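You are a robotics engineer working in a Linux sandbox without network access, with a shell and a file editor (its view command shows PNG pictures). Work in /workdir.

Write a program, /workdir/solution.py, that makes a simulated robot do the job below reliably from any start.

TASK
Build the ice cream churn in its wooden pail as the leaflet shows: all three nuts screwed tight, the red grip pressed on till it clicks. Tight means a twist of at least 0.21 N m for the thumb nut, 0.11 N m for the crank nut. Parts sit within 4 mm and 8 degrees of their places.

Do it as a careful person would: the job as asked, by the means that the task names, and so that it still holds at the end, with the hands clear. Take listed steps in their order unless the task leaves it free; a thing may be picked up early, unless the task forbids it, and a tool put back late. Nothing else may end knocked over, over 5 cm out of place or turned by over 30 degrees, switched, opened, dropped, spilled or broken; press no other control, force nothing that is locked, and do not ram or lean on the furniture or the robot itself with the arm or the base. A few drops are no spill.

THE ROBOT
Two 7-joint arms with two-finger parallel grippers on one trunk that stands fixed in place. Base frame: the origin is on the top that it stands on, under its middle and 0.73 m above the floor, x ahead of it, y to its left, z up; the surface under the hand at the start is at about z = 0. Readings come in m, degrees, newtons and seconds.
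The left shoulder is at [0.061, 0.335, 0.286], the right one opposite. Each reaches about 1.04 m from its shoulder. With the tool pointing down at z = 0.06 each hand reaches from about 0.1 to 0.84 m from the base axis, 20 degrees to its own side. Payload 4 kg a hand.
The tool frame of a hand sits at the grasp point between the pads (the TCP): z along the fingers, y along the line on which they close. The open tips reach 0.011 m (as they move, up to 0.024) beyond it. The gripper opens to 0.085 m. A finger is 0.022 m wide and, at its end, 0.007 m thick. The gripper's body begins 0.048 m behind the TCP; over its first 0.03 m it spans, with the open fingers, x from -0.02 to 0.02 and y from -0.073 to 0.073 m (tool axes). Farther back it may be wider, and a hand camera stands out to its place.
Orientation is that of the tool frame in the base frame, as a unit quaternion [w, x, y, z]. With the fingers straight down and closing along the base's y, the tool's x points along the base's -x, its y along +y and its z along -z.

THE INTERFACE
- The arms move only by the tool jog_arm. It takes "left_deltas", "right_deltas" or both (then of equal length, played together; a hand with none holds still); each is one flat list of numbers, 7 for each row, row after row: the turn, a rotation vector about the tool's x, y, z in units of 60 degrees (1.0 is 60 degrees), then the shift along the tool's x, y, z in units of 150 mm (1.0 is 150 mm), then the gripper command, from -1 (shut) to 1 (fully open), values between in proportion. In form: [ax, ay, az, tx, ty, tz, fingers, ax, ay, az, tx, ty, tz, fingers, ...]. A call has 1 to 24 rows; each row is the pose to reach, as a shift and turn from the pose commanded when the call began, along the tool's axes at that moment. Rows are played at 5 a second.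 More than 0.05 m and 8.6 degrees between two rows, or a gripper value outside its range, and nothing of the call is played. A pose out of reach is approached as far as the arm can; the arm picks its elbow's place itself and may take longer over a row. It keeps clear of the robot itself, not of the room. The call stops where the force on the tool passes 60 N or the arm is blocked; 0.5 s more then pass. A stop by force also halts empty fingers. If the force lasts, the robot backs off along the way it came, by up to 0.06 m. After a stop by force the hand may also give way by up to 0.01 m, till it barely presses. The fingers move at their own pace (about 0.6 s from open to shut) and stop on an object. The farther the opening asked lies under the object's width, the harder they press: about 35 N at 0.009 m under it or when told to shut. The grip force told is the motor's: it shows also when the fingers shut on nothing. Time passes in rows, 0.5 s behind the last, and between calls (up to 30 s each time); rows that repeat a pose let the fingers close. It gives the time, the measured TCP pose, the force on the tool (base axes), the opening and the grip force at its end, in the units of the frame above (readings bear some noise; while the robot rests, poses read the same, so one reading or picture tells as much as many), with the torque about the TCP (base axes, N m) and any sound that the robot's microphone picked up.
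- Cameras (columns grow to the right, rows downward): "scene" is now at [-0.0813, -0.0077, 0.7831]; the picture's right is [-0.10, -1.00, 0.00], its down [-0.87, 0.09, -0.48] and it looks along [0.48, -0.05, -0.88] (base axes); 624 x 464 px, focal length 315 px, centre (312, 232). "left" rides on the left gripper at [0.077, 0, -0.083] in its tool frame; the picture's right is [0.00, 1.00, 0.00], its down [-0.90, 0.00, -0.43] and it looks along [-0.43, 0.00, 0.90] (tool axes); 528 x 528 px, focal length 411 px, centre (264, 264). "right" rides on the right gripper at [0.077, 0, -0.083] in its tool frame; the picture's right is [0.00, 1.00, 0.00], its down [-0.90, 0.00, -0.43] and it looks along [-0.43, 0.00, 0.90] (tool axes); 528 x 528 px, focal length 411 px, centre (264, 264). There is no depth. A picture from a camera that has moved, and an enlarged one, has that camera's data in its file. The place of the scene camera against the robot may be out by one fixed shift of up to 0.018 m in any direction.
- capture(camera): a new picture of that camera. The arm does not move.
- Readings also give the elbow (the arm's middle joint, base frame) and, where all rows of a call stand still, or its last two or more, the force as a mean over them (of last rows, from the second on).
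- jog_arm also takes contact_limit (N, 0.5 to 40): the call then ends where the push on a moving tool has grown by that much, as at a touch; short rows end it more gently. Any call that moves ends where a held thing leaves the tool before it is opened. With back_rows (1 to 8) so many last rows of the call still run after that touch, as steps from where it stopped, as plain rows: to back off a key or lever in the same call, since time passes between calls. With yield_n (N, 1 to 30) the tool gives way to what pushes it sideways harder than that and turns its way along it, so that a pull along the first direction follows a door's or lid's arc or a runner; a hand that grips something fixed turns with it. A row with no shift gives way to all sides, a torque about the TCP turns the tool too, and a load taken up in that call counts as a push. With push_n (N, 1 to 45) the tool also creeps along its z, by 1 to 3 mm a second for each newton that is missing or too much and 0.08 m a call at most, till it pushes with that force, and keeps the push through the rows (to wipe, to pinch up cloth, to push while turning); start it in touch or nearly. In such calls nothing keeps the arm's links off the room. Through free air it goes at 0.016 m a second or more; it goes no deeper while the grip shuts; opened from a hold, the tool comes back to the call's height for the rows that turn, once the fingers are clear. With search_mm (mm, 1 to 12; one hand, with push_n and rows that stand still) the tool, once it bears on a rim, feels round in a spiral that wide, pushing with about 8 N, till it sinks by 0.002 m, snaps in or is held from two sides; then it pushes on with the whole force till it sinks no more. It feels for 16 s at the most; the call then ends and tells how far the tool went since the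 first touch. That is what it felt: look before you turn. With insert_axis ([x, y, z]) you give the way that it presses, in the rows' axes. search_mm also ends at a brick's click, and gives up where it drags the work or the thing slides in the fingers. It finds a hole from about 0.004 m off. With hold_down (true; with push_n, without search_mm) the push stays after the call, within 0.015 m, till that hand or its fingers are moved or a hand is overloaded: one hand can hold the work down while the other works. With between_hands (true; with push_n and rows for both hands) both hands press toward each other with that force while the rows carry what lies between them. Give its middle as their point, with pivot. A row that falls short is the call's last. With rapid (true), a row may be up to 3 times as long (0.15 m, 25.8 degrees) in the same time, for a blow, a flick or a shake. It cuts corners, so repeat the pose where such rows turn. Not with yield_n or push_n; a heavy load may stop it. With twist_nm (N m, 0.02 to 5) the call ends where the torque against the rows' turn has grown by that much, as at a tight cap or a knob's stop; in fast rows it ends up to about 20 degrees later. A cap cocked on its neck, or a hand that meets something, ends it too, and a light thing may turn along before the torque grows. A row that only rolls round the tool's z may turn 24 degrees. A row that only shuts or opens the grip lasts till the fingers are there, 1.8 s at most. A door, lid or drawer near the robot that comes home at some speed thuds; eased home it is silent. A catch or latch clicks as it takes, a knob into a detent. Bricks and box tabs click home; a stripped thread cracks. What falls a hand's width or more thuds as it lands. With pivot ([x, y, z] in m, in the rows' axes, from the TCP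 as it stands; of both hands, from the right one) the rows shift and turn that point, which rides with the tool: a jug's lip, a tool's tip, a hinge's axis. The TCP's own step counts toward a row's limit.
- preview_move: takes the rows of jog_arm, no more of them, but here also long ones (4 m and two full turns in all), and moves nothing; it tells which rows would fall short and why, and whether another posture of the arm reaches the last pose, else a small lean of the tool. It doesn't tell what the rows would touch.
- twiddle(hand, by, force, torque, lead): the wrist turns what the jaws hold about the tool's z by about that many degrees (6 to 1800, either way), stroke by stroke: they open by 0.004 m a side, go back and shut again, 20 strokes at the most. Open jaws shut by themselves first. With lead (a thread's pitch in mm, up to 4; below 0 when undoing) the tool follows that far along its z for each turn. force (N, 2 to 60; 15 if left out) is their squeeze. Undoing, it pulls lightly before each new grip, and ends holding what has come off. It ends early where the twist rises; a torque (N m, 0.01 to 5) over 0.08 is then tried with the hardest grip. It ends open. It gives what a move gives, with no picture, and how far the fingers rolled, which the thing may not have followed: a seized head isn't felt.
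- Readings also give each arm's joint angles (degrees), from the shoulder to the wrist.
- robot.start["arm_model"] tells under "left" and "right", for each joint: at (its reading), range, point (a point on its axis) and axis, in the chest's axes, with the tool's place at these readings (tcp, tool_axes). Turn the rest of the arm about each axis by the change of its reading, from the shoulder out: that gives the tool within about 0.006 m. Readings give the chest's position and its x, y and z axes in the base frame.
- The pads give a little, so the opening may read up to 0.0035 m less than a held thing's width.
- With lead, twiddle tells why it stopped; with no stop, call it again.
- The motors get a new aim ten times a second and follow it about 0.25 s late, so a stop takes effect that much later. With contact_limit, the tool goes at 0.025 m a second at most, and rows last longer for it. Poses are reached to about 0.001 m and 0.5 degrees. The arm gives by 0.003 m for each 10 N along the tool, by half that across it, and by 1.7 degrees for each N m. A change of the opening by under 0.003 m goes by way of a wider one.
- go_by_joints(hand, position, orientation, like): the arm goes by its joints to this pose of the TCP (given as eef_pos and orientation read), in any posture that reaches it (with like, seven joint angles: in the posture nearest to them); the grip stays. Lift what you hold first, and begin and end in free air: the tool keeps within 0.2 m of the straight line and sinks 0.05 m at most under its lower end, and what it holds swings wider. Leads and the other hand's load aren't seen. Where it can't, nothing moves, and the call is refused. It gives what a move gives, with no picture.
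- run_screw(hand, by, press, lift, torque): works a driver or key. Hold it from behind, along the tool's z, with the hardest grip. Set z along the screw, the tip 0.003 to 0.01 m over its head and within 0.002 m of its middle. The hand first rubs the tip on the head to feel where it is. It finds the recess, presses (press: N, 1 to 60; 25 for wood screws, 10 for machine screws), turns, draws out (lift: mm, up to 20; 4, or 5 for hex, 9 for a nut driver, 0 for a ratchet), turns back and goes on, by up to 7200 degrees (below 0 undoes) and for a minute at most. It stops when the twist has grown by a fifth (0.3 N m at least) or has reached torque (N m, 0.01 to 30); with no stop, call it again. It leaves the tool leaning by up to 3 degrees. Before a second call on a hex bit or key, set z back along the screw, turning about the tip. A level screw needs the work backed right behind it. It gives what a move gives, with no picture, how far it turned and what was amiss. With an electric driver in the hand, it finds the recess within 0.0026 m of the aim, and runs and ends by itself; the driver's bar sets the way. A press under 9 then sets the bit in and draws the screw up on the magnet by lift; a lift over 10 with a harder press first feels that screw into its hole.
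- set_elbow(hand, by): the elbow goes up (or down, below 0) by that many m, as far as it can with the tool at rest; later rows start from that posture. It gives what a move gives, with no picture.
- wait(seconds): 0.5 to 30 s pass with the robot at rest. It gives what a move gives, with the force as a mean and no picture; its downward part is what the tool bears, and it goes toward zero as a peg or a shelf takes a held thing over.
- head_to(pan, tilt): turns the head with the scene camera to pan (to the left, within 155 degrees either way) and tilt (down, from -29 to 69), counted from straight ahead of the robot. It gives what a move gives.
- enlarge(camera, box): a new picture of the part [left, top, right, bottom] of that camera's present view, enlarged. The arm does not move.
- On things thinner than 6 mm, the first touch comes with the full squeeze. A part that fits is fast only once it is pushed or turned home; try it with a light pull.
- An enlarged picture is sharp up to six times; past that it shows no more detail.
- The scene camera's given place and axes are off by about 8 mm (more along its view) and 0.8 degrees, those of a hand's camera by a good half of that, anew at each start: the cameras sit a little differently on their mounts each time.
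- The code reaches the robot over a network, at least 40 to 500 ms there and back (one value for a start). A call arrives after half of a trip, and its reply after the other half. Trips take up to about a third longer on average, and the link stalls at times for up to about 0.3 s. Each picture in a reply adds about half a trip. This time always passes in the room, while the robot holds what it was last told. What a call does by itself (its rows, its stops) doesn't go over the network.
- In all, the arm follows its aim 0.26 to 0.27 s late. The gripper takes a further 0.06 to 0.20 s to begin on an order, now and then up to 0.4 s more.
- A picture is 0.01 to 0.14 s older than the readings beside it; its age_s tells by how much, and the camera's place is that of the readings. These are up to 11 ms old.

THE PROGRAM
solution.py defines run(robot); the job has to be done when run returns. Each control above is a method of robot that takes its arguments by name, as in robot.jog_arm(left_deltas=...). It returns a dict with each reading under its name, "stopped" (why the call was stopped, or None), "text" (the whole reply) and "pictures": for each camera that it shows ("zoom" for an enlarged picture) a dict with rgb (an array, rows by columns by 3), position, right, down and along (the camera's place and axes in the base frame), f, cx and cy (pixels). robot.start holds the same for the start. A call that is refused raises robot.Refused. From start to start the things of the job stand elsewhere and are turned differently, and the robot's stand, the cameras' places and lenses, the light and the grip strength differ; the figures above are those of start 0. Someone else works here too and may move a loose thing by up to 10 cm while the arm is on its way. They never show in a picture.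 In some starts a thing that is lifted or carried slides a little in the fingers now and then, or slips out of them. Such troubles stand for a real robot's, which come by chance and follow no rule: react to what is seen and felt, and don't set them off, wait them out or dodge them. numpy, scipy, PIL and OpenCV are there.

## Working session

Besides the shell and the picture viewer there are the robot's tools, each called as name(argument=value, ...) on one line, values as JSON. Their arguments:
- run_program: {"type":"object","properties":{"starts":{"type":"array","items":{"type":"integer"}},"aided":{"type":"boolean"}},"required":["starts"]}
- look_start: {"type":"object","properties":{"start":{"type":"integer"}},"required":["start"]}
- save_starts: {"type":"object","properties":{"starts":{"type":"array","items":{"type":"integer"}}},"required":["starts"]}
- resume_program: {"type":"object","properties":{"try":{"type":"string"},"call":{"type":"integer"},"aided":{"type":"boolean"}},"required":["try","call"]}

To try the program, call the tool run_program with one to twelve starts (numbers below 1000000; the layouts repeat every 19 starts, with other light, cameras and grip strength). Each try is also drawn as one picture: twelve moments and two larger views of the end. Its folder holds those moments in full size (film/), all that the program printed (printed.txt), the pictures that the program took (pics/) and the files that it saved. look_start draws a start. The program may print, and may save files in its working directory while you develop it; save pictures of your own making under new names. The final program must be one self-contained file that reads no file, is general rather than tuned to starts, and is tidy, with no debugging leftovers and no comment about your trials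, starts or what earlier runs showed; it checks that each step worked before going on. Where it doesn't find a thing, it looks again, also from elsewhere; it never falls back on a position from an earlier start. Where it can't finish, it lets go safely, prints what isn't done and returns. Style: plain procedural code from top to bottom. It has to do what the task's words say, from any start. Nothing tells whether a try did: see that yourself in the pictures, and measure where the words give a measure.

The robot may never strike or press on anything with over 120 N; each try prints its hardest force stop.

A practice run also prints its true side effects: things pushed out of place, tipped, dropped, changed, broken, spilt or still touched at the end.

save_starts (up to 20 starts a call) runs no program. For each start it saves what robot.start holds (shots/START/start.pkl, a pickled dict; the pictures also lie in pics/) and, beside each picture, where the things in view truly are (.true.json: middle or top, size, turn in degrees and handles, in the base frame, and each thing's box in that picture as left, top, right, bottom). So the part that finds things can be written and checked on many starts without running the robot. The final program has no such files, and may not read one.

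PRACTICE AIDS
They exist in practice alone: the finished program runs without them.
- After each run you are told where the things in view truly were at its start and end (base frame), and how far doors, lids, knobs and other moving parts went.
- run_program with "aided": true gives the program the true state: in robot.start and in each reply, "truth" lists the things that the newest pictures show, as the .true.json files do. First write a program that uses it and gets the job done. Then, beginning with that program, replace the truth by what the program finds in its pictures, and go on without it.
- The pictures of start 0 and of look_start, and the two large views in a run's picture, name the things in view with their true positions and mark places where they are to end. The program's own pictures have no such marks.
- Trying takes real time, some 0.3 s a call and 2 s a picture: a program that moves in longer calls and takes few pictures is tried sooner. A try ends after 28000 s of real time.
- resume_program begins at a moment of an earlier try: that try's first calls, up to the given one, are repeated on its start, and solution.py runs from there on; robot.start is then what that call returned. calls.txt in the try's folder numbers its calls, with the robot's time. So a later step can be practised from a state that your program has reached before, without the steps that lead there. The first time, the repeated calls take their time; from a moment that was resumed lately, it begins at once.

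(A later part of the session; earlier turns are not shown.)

```bash
cd /workdir; cat src/h_survey.py src/y_debug.py dev/x1.py dev/lib.py dev/build.py dev/sv.py
```

```text
# ---------------------------------------------------------------- looking over the table


def lattice(centre, radius, step, height=0.015):
    line = np.arange(-radius, radius + step, step)
    offsets = np.array([(x, y, 0) for x in line for y in line if np.hypot(x, y) <= radius])
    return offsets + (centre[0], centre[1], height)


def blockers_but(*but):
    """What may hide a thing: the other things and the robot's fixed parts."""
    robot = TRUNK + column_of("left") + column_of("right")
    return [(t["solids"], t["T"]) for t in standing(*but)] + [(robot, np.eye(4))]


def in_sight(view, cells, blockers=()):
    return unhidden(view, cells, blockers) & (norm(cells - view["pose"][:3, 3]) < 0.72)


def go_and_look(hand, cells, need, centre, radius, height=0.33, roll=None):
    """Takes a picture that shows many of the needed cells, from a pose over the centre with the wrist at this roll."""
    dice, here, options = rig["dice"], reading(hand, "joint angles"), []
    for _ in range(400 if roll is None else 1500):
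        place = pose((*centre[:2], height + 0.07 * dice.random()), 360 * dice.random()) @ pose((radius * dice.random() ** 0.5, 0, 0))
        T = pose(place[:3, 3], 360 * dice.random(), dice.uniform(-10, 35)) @ POINTING_DOWN
        q = joints_for(hand, T)
        if q is not None and joint_room(hand, q) > 12 and (roll is None or abs(q[6] - roll) < 20):
            options.append((T, q, 1 / (1 + np.abs(q - here).max() / 400)))
    options.sort(key=lambda o: -o[2] * need @ in_sight(eye_of(hand, o[0]), cells))
    far_arm = balls_of(other(hand), reading(other(hand), "joint angles"))
    options = [(T, q, ease) for T, q, ease in options[:80]
               if min(arm_room(hand, q, FULL_GAP), between(balls_of(hand, q), far_arm)) > 0.04][:12]
    options.sort(key=lambda o: -o[2] * need @ in_sight(eye_of(hand, o[0]), cells, blockers_but()))
    for T, _, _ in options:
        if hand_room(T, FULL_GAP, standing(), 0.04) >= 0.04 and route_to(hand, T, 0):
            travel(hand, T)
            return take(hand)
    raise Trouble(f"the {hand} hand has no place to look from")


def cover(hand, centre, radius, reach, count, views=(), rolls=None):
    """New pictures of the table round the centre, most of all where the given views show little of it."""
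    cells, new = lattice(centre, radius, radius / 12), []
    blockers = blockers_but()
    free = np.min([distance_to(solids, apply(inverse(T), cells)) for solids, T in blockers], axis=0) > 0.005
    cells = cells[free & (cells[:, 0] > -0.08)]
    times = sum((in_sight(view, cells, blockers) for view in views), np.zeros(len(cells)))
    for roll in rolls or [None] * count:
        new.append(go_and_look(hand, cells, 0.35 ** times, centre, reach, roll=roll))
        times += in_sight(new[-1], cells, blockers)
    return new


def round_of_rolls(hand, *rolls):
    """The rolls, beginning on the side where the wrist is now."""
    return rolls if reading(hand, "joint angles")[6] < 0 else rolls[::-1]


def matched_rays(views):
    """Pairs of views with the rays, in each camera's own axes, to spots that both show."""
    sift, pairs = cv2.SIFT_create(2500, contrastThreshold=0.02), []
    for view in views:
        if "spots" not in view["cache"]:
            grey = cv2.normalize(cv2.cvtColor(view["rgb"], cv2.COLOR_RGB2GRAY), None, 0, 255, cv2.NORM_MINMAX)
            spots, marks = sift.detectAndCompute(grey, open_mask(view).astype(np.uint8))
            pixels = np.array([spot.pt for spot in spots]).reshape(-1, 2) - 0.25
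            view["cache"]["spots"] = rays_of(dict(view, pose=np.eye(4)), pixels), marks
    for a, b in itertools.combinations([view for view in views if len(view["cache"]["spots"][0]) > 10], 2):
        (rays_a, marks_a), (rays_b, marks_b) = a["cache"]["spots"], b["cache"]["spots"]
        good = [(m.queryIdx, m.trainIdx) for m, n in cv2.BFMatcher().knnMatch(marks_a, marks_b, 2)
                if m.distance < 0.75 * n.distance]
        if len(good) >= 5:
            pairs.append((a, b, rays_a[np.array(good)[:, 0]], rays_b[np.array(good)[:, 1]]))
    return pairs


def set_mount(hand, mount, views):
    rig["mount"][hand] = mount
    for view in views:
        view["pose"] = view["given"] @ rig["mount"][view["camera"]]


def calibrate_on_spots(hand, views):
    """Finds how the hand's camera sits on its mount, so that rays to the same spot meet. Returns the spots."""
    pairs = matched_rays(views)

    def meet(x):
        out = []
        for a, b, rays_a, rays_b in pairs:
            A, B = (view["given"] @ twist(x) if view["camera"] == hand else view["pose"] for view in (a, b))
            u, v, step = rays_a @ A[:3, :3].T, rays_b @ B[:3, :3].T, B[:3, 3] - A[:3, 3]
            across = np.cross(u, v)
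            depth = (np.cross(step, v) * across).sum(1) / norm(across) ** 2
            out.append(np.c_[across @ step / norm(across), norm(across), depth, A[:3, 3] + u * depth[:, None]])
        return np.vstack(out)

    x, usual = np.zeros(6), np.array([0.005] * 3 + [0.008] * 3)
    for bound in (0.025, 0.005, 0.002, 0.001):
        miss, angle, depth, _, _, z = meet(x).T if pairs else np.zeros((6, 0))
        keep = (np.abs(miss) < bound) & (angle > 0.1) & (depth > 0.1) & (z > -0.05) & (z < 0.3)
        if keep.sum() < 60:
            raise Trouble(f"the {hand} camera sees too little to be calibrated")
        x = least_squares(lambda y: np.r_[meet(y)[keep, 0] / bound * 4, y / usual], x, loss="cauchy", x_scale=usual).x
    set_mount(hand, twist(x), views)
    say("mount", hand, (x[:3] * 1e3).round(2), np.degrees(x[3:]).round(3), keep.sum(), np.median(abs(miss[keep])).round(5))  #DBG
    return meet(x)[keep, 3:]


def calibrate_on_things(hand, views):
    """Settles the camera's mount together with the places of the things, on their edges in all the views."""
    marks = [t for t in standing() if t["kind"] in PARTS and t["kind"] not in ("pack", "slat")]
    spread = np.array([0.003] * 3 + [0.005] * 3 + [0.003, 0.003, 0.02] * len(marks))
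    seen = [(k, view, *visible_edges(view, t["solids"], t["T"], blockers_but(t), 0.003))
            for k, t in enumerate(marks) for view in views]
    seen, moved = [entry for entry in seen if len(entry[2]) >= 10], np.zeros(len(spread))
    for reach in (0.004, 0.003, 0.002, 0.002, 0.001, 0.001, 0.001) if seen else ():
        slopes, misses = [], []
        for k, view, points, tangents in seen:
            T = marks[k]["T"]
            miss, across = edge_misses(view, T, points, tangents, reach)
            rows = np.zeros((len(points), len(spread)))
            rows[:, :6] = -slopes_in(view["pose"], apply(T, points), across)
            rows[:, 6 + 3 * k:9 + 3 * k] = slopes_in(pose(T[:3, 3]), apply(T, points), across)[:, [0, 1, 5]]
            slopes.append(rows)
            misses.append(miss)
        change, support = robust_step(np.vstack(slopes), np.vstack(misses), spread, moved)
        moved += change
        set_mount(hand, rig["mount"][hand] @ twist(change[:6]), views)
        for thing, (dx, dy, turn) in zip(marks, change[6:].reshape(-1, 3)):
            place = thing["T"][:3, 3]
            thing["T"] = pose(place + (dx, dy, 0), np.degrees(turn)) @ shifted(thing["T"], -place)
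    say("mount change", hand, (moved[:3] * 1e3).round(2), np.degrees(moved[3:6]).round(3), len(seen), round(support, 2))  #DBG


def find_leaflets(spots):
    """Leaflets are flat sheets of spots that lean back by 30 degrees; the wall is close behind them."""
    found, spots = [], spots[spots[:, 2] > 0.02]
    for thing in standing():
        spots = spots[distance_to(thing["solids"], apply(inverse(thing["T"]), spots)) > 0.012]
    spots = spots[np.unique(np.round(spots / 0.008), axis=0, return_index=True)[1]]
    while len(spots) > 25:
        best = np.zeros(len(spots), bool), 0
        for yaw in np.arange(-100, 100, 0.5):
            depth = spots @ about("z", yaw)[:, 0] - spots[:, 2] * np.tan(np.radians(30))
            counts, bounds = np.histogram(depth, np.arange(0, 2, 0.003))
            on = np.abs(depth - bounds[np.argmax(counts[1:] + counts[:-1]) + 1]) < 0.004
            best = max(best, (on, yaw), key=lambda b: b[0].sum())
        on, yaw = best
        local = spots @ about("z", yaw)
        along = np.sort(local[on, 1])
        along = max(np.split(along, np.flatnonzero(np.diff(along) > 0.04) + 1), key=len)
        if len(along) < 25 or np.ptp(along) < 0.06 or np.ptp(local[on, 2]) < 0.08:
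            break
        foot = np.median(local[on, 0] - local[on, 2] * np.tan(np.radians(30)))
        T = pose(yaw=yaw) @ pose((foot, (along[0] + along[-1]) / 2, 0))
        sheet = [box(5, 0, 10, 1000 * np.ptp(along) + 40, 0, 300)]
        found += [new_thing("leaflet", T @ pose(pitch=30), "fixed", sheet),
                  new_thing("wall", T, "fixed", [box(415, 0, 500, 3000 if not found else 400, -100, 1500)])]
        spots = spots[distance_to(sheet, apply(inverse(T @ pose(pitch=30)), spots)) > 0.02]
        say("leaflet", T[:2, 3], yaw, np.ptp(along).round(3), len(along))  #DBG
    return found


def make_way(hand, postures):
    """Folds the other arm away, unless it is well clear of this one in all these postures."""
    idle, busy = other(hand), np.vstack([balls_of(hand, q) for q in postures])
    now = between(balls_of(idle, reading(idle, "joint angles")), busy)
    if now > 0.13:
        return
    options, side = [], 1 if idle == "left" else -1
    for direction, radius in itertools.product(range(-60, 141, 20), (FOLDED[0], 0.32)):
        T = folded_pose(idle, side * direction, radius)
        q = joints_for(idle, T)
        room = min(between(balls_of(idle, q), busy), 0.16) - (abs(direction) / 90 + 8 * (radius - FOLDED[0])) * 0.012
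        if room > now and min(hand_room(T, FULL_GAP, standing(), 0.03), arm_room(idle, q, FULL_GAP)) >= 0.03:
            options.append((room, T))
    for _, T in sorted(options, key=lambda o: -o[0])[:6]:
        if route_to(idle, T, 0):
            return travel(idle, T)


def withdraw(hand):
    """Lifts the hand clear of the work and folds the arm up over its own foot."""
    rise(hand, 0.36 - tool(hand)[2, 3])
    travel(hand, folded_pose(hand, bearing(tool(hand)[:3, 3] - rig["arm"][hand]["shoulder"])))


def rise(hand, height):
    """Moves the hand straight up by that much, or as far as the arm goes."""
    T = aim_of(hand)
    for h in np.arange(height, 0.005, -0.02):
        q = joints_for(hand, raised(T, h))
        if q is not None and joint_room(hand, q) > 2:
            return jog(hand, [raised(T, h)])


def look_closely(hand, points):
    """Three pictures of the points, with the wrist rolled far each way."""
    return [go_and_look(hand, points, np.ones(len(points)), points.mean(0), 0.22, 0.26, roll)
            for roll in round_of_rolls(hand, -110, 0, 110)]


def survey():
    """Calibrates the right hand's camera and finds the parts and what stands near them."""
    hand = "right"
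    home = tool(hand)[:3, 3]
    rise(hand, 0.36 - home[2])
    withdraw("left")
    views = cover(hand, home, 0.5, 0.1, 5, rolls=round_of_rolls(hand, -130, -65, 0, 65, 130))
    learn_grey(views, lattice(home, 0.4, 0.03))
    for radius in (0.55, 0.7, 0.85):
        calibrate_on_spots(hand, views)
        find(["pail"], views, home, radius)
        if things("pail"):
            break
        views += cover(hand, home, radius, 0.15, 4, views)
    else:
        raise Trouble("the pail was not found")
    pail = things("pail")[0]
    centre = pail["T"][:3, 3]
    views += look_closely(hand, apply(pail["T"], pail["skin"][::20]))
    views += cover(hand, centre, 0.52, 0.3, 6, views)
    learn_grey(views, lattice(centre, 0.4, 0.03))
    spots = calibrate_on_spots(hand, views)
    find_all(views, centre, 0.56)
    calibrate_on_things(hand, views)
    world["things"] += find_leaflets(spots)
    world["views"] = views
    rig["calibrated"] = {hand}
    for _ in range(4):
        if not missing_parts():
            return
        make_way(hand, [joints_for(hand, folded_pose(hand, 60, 0.55))])
        views += cover(hand, centre, 0.6, 0.42, 3, views)
        find_all(views, centre, 0.64)
    if missing_parts():
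        raise Trouble("not found: " + ", ".join(missing_parts()))


def missing_parts():
    return [kind for kind in PARTS if len(things(kind)) < PARTS[kind]]


import pickle, time  #DBG
TEST = {}  #DBG
np.set_printoptions(precision=4, suppress=True, linewidth=200)  #DBG
def say(*a):  #DBG
    with open('log.txt', 'a') as f: print(f"[{rig.get('n', 0)} {rig['now']['time']:.0f}s]", *a, file=f)  #DBG
def show(T): return f"{(T[:3,3]*1e3).round(1)} ypr {Rotation.from_matrix(T[:3,:3]).as_euler('ZYX',degrees=True).round(1)}"  #DBG
def trace(name, arguments, reply):  #DBG
    rig['n'] = rig.get('n', 0) + 1  #DBG
    extra = [l for l in reply['text'].split('\n') if not l.startswith(('left_', 'right_', 'chest', 'head pan', 'time:', 'taken', 'left joints', 'right joints', 'stops so far', 'truth')) and 'cx and cy' not in l]  #DBG
    if extra or reply['stopped']: say('   <', name, {k: v for k, v in arguments.items() if 'deltas' not in k and k not in ('like', 'orientation', 'position')}, ' | '.join(extra)[:400])  #DBG
    if 'truth' in reply: TEST['truth'] = reply['truth']  #DBG
def keep_view(view):  #DBG
    view['n'] = rig['n']  #DBG
    with open(f"v{rig['n']:04d}.pkl", 'wb') as f: pickle.dump(dict(view, cache={}, rgb=cv2.imencode('.jpg', view['rgb'], [1, 97])[1] if TEST.get('jpg', 1) else view['rgb'], now={k: v for k, v in rig['now'].items() if k != 'pictures'}, truth=TEST.get('truth'), things=[(t['kind'], t['state'], t['T'], t['solids'] if t['kind'] not in SHAPES else None) for t in world['things']]), f)  #DBG
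def keep_state(tag=''):  #DBG
    light = lambda v: dict(v, cache={}, rgb=cv2.imencode('.jpg', v['rgb'], [1, 97])[1])  #DBG
    with open(f"s{rig['n']:04d}.pkl", 'wb') as f: pickle.dump(({k: v for k, v in rig.items() if k not in ('robot', 'shapes', 'lens')}, dict(world, views=[light(v) for v in world['views']] if tag == 'survey' else [])), f)  #DBG
    say('STATE', tag)  #DBG
def run(robot):
    connect(robot)
    try: survey()
    except Trouble as e: say('TROUBLE',e)
    for t in world['things']: say(t['kind'],show(t['T']))
    keep_state('survey')
import pickle,sys,glob,json,time,os
import numpy as np
for f in sorted(glob.glob('/workdir/src/*.py')): exec(compile(open(f).read(),f,'exec'))
sys.path.insert(0,'/workdir/dev')
from mont import mont
def say(*a): print(*a)
def load(f):
    v=pickle.load(open(f,'rb'))
    if v['rgb'].ndim<3: v['rgb']=cv2.imdecode(v['rgb'],1)
    return v
def views_of(d): return [load(f) for f in sorted(glob.glob(f'/workdir/runs/{d}/v*.pkl'))]
NAMES={'churn pail':'pail','freezer pack':'pack','scraper slat':'slat','churn can':'can','churn dasher':'dasher','can lid':'lid','churn bridge':'bridge','bearing bush':'bush','churn crank':'crank','thumb nut':'thumb nut','crank nut':'crank nut','crank grip':'grip'}
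def truth_of(s):
    out={}
    for d in glob.glob('/workdir/shots/*'):
        if int(d.split('/')[-1])%19!=s%19: continue
        for f in glob.glob(d+'/pics/*.true.json'):
            for t in json.load(open(f))['things']:
                if t['name'] in NAMES:
                    k=NAMES[t['name']]; T=pose((*t['centre'][:2],t['foot_top_z'][0]),t['yaw'])
                    if k=='crank': T=T@pose((-0.0297,0,0))
                    out[(k,tuple(t['centre']))]=(k,T)
    return list(out.values())
def start_of(s):
    class R: start=pickle.load(open(f'/workdir/shots/{s%19}/start.pkl','rb')); Refused=RuntimeError
    connect(R); return R
def show(T): return f"{(T[:3,3]*1e3).round(1)} ypr {Rotation.from_matrix(T[:3,:3]).as_euler('ZYX',degrees=True).round(1)}"
def overlay(view,items,blockers=(),spacing=0.002,scale=1,colour=(255,0,255)):
    im=cv2.resize(view['rgb'],None,fx=scale,fy=scale,interpolation=cv2.INTER_CUBIC).copy()
    for solids,T in items:
        P,_=visible_edges(view,solids,T,blockers,spacing)
        for u in project(view,apply(T,P))[0]: cv2.circle(im,tuple(int(round(x)) for x in (u+0.5)*scale-0.5),0,colour,-1)
    return im
"""build.py [extra.py] : debug build (extra replaces z_run); build.py final : stripped build"""
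import sys,glob
arg=sys.argv[1] if len(sys.argv)>1 else None
fs=sorted(glob.glob('/workdir/src/*.py'))
txt=''.join(open(f).read() for f in fs)
if arg=='final':
    txt='\n'.join(l for l in txt.split('\n') if not l.rstrip().endswith('#DBG')).rstrip()+'\n'
elif arg: txt+='\n\n'+open(arg).read()
open('/workdir/solution.py','w').write(txt)
compile(txt,'solution.py','exec'); print(len(txt.split('\n')),'lines')
"sv.py run cols scale [n ...] -> view/a.png"
exec(open('/workdir/dev/meas.py').read())
run=sys.argv[1]; run=int(run) if run.isdigit() else run
d=glob.glob(f'/workdir/runs/{run:03d}_*')[0] if isinstance(run,int) else '/workdir/runs/'+run
ns=[int(a) for a in sys.argv[4:]] or [int(f[-8:-4]) for f in sorted(glob.glob(d+'/v*.pkl'))]
ims=[]
for n in ns:
    v=L(run,n); im=v['rgb'] if v['camera']=='scene' else v['rgb'][::-1,::-1]
    im=im.copy(); cv2.putText(im,str(n),(4,24),0,0.8,(255,255,0),2); ims.append(im)
mont(ims,'/workdir/view/a.png',int(sys.argv[2]),0,float(sys.argv[3])); print(ns)
```

```bash
cd /workdir; cat dev/xl.py; cat dev/t11.py; ls runs | tail -20; df -h . | tail -1
```

```text
import json
CAL=twist(np.r_[np.array([8.1153,1.129,7.3086])*1e-3,np.radians([0.3554,0.3714,0.2787])])
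H='right'
P12=dict(pail=(0.33,-0.2,-90),can=(0.33,0.006,0),dasher=(0.458,-0.011,-92),lid=(0.246,-0.515,0),bridge=(0.339,-0.35,0),bush=(0.564,0.08,0),
  nut1=(0.2452,0.0325,0),nut2=(0.3264,0.1881,0),cnut=(0.416,-0.511,0),grip=(0.508,-0.367,0),holder=(0.478,0.099,-15),crank=(0.3706,-0.460,95),
  packs=[(0.362,0.1,156),(0.451,-0.139,-91),(0.198,-0.22,-143),(0.515,-0.188,-83),(0.457,-0.263,99),(0.52,-0.276,-90)])
def at(p): return pose((p[0],p[1],0),p[2])
def setup12(robot):
    now=robot.start
    class R: start=pickle.load(open('/workdir/shots/12/start.pkl','rb'))
    connect(R); rig['robot']=robot; rig['mount']['right']=CAL
    if 'left_eef_pos' in now: rig['now']=now
    else: call('wait',seconds=0.5)
    world.update(things=[],clutter=np.zeros((0,3)))
    for h in HANDS:
        if reading(h,'gripper_force')>3: rig['gap'][h]=max(0,gap_of(h)-0.012)
        else: rig['gap'][h]=gap_of(h)
def aim(p,yaw,pitch=0): return pose(p,yaw,pitch)@POINTING_DOWN
def look_pose(p,yaw,pitch,dist):
    T=aim((0,0,0),yaw,pitch); C=T@CAMERA_MOUNT
    return shifted(T,np.array(p)-C[:3,3]-dist*C[:3,2])
def fly(T,h=H,z=0.30):
    T0=tool(h); z=max(z,T[2,3])
    if T0[2,3]<z-0.01: jog(h,[raised(T0,z-T0[2,3])])
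    travel(h,raised(T,z-T[2,3]))
    if z>T[2,3]: jog(h,[T])
def st(msg,h=H):
    T=tool(h); say(msg,'p',(T[:3,3]*1e3).round(1),'yaw',round(yaw_of(T),1),'gap',round(gap_of(h)*1e3,1),'gf',reading(h,'gripper_force'),'F',rig['now'].get(h+'_mean force',reading(h,'wrist_force')),'M',reading(h,'moment'))
def show(T): return f"{(T[:3,3]*1e3).round(2)} ypr {Rotation.from_matrix(T[:3,:3]).as_euler('ZYX',degrees=True).round(2)}"
def bounds(kind,T): return apply(T,skin_of(SHAPES[kind],0.02))
def near_yaw(yaw,p,period,h=H):
    out=bearing(np.array(p[:2])-rig['arm'][h]['shoulder'][:2])+180
    return out+wrap(yaw-out,period)
def refine(kind,T,h=H,free=ON_TABLE,blockers=(),reaches=(0.003,0.002,0.001,0.0005)):
    if kind in ('can','lid','thumb nut','bush','crank nut','grip'): free=free[:5]+(0,)
    v=take_close(h,bounds(kind,T)); T2,s=fit([v],SHAPES[kind],T,free,reaches,blockers)
    say('fit',kind,show(T2),'d',show(inverse(T)@T2),round(s,2),'view',v['n']); return T2
PAILT=pose((0.32954,-0.19955,0),-89.96)
P12.update(cnut=(0.4166,-0.5102,0),grip=(0.5075,-0.3642,0),nut2=(0.3265,0.1874,0))
def grasp(x,y,tip,width,yaw=0,pitch=0): return aim((x/1e3,y/1e3,tip/1e3),yaw,pitch)@pose((0,0,-reach_of_tips(width/1e3)))
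def best(Ts,h=H):
    return min(Ts,key=lambda T:999 if joints_for(h,T) is None else abs(joints_for(h,T)[6]))
IN_HAND=(0.002,0.002,0.002,0.02,0.02,0.02)
def pick(kind,T,G,width,opening=24,h=H,lift=0.24,look=0.09,squeeze=0.012,free=ON_TABLE):
    rig['gap'][h]=min(FULL_GAP,(width+opening)/1e3)
    room=min(hand_room(raised(T@G,z),rig['gap'][h],[new_thing('pail',PAILT)]) for z in np.arange(0,0.2,0.02)); say('room',room); assert room>0.003
    fly(raised(T@G,look),h); set_fingers(h,rig['gap'][h])
    T=refine(kind,T,h,free)
    settle(h,raised(T@G,0.025)); jog(h,[T@G],contact_limit=6); st('at grasp',h)
    set_fingers(h,max(0,width/1e3-squeeze)); st('closed',h)
    held=inverse(tool(h))@T
    jog(h,[raised(tool(h),0.02)],step=0.01); jog(h,[raised(tool(h),max(lift-T[2,3]-0.02,0.01))],rest=2); st('lifted',h)
    v=take_close(h,bounds(kind,tool(h)@held)); T2,s=fit([v],SHAPES[kind],v['tool']@held,IN_HAND,(0.002,0.001,0.0005))
    say('in hand',show(inverse(v['tool']@held)@T2),round(s,2),'view',v['n'])
    return held
def put(kind,goal,held,clear,over=0.003,h=H,limit=6,slow=0.03,z=0.36):
    T=goal@inverse(held)
    fly(raised(T,clear),h,z); v=take(h); say('view',v['n'])
    settle(h,raised(T,clear)); st('above',h)
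    if slow<clear: jog(h,[raised(T,slow)],step=0.01,contact_limit=limit)
    r=jog(h,[raised(T,-over)],step=0.002,contact_limit=limit); st('down',h); say('part at',show(inverse(goal)@tool(h)@held))
def let_go(h=H,by=0.008,up=0.08):
    set_fingers(h,gap_of(h)+by); st('open',h); jog(h,[raised(tool(h),0.02)],step=0.01,contact_limit=8); jog(h,[raised(tool(h),up)]); v=take(h); say('view',v['n'])

def settle(h,T):
    jog(h,[T])
def goal_of(goals,held): return min(goals,key=lambda g:999 if joints_for(H,g@inverse(held)) is None else abs(joints_for(H,g@inverse(held))[6]))
def crank_now(C):
    T=C@pose((0,0,0.1727)); v=take(H); best=(0,None)
    for a in range(0,360,6):
        P,tn=visible_edges(v,SHAPES['crank'],T@pose(yaw=a),(),0.003)
        if len(P)<40: continue
        px,n,size=edge_normals(v,T@pose(yaw=a),P,tn); c=sample(v['rgb'],project(v,apply(T@pose(yaw=a),[(0.062,0,z) for z in np.linspace(.015,.044,8)]+[(x,0,0.009) for x in np.linspace(.02,.05,8)]))[0]).astype(float)
        off,stg=find_edges(v,px,n,3); sc=np.mean(np.minimum(stg/CLEAR_EDGE,2))
        if sc>best[0]: best=(sc,a)
    return round(yaw_of(T@pose(yaw=best[1]))),v['n']
def roll(h,by,turn=20,**o):
    T=aim_of(h); n=int(np.ceil(abs(by)/turn))
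    return jog(h,[T@pose(yaw=by*k/n) for k in range(1,n+1)],turn=24,**o)
exec(open('/workdir/dev/lib.py').read())
def survey_data(d):
    s=int(d.split('start')[1]); start_of(s); vs=views_of(d)[:14]
    learn_grey(vs,lattice((0.35,-0.25),0.45,0.04)); spots=calibrate_on_spots('right',vs)
    return s,vs,spots
if __name__=='__main__':
  for d in sys.argv[1:]:
    s,vs,spots=survey_data(d); tr=truth_of(s); TEST['props']=[]
    c=[T for k,T in tr if k=='pail'][0][:3,3]; t0=time.time()
    find_all(vs,c,0.55); print('time',time.time()-t0,'missing',missing_parts())
    t0=time.time(); calibrate_on_things('right',vs); print(time.time()-t0); calibrate_on_things('right',vs); find_leaflets(spots)
    e=np.array([min(((t['T']-U)[:2,3] for k,U in tr if k==t['kind']),key=norm) for t in things() if any(k==t['kind'] for k,U in tr)])*1e3; e=e[norm(e)<20]
    print('err',e.mean(0),e.std(0))
017_start12
018_start12
019_start12
020_start12
021_start12
022_start12
023_start12
024_start10
024_start11
024_start12
024_start13
024_start14
024_start15
024_start16
024_start17
024_start18
025_start23
025_start30
025_start36
025_start37
/dev/vda        252G  2.0G   80G   3% /
```

```bash
cd /workdir; python3 dev/build.py dev/x1.py
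```

```text
1232 lines
```

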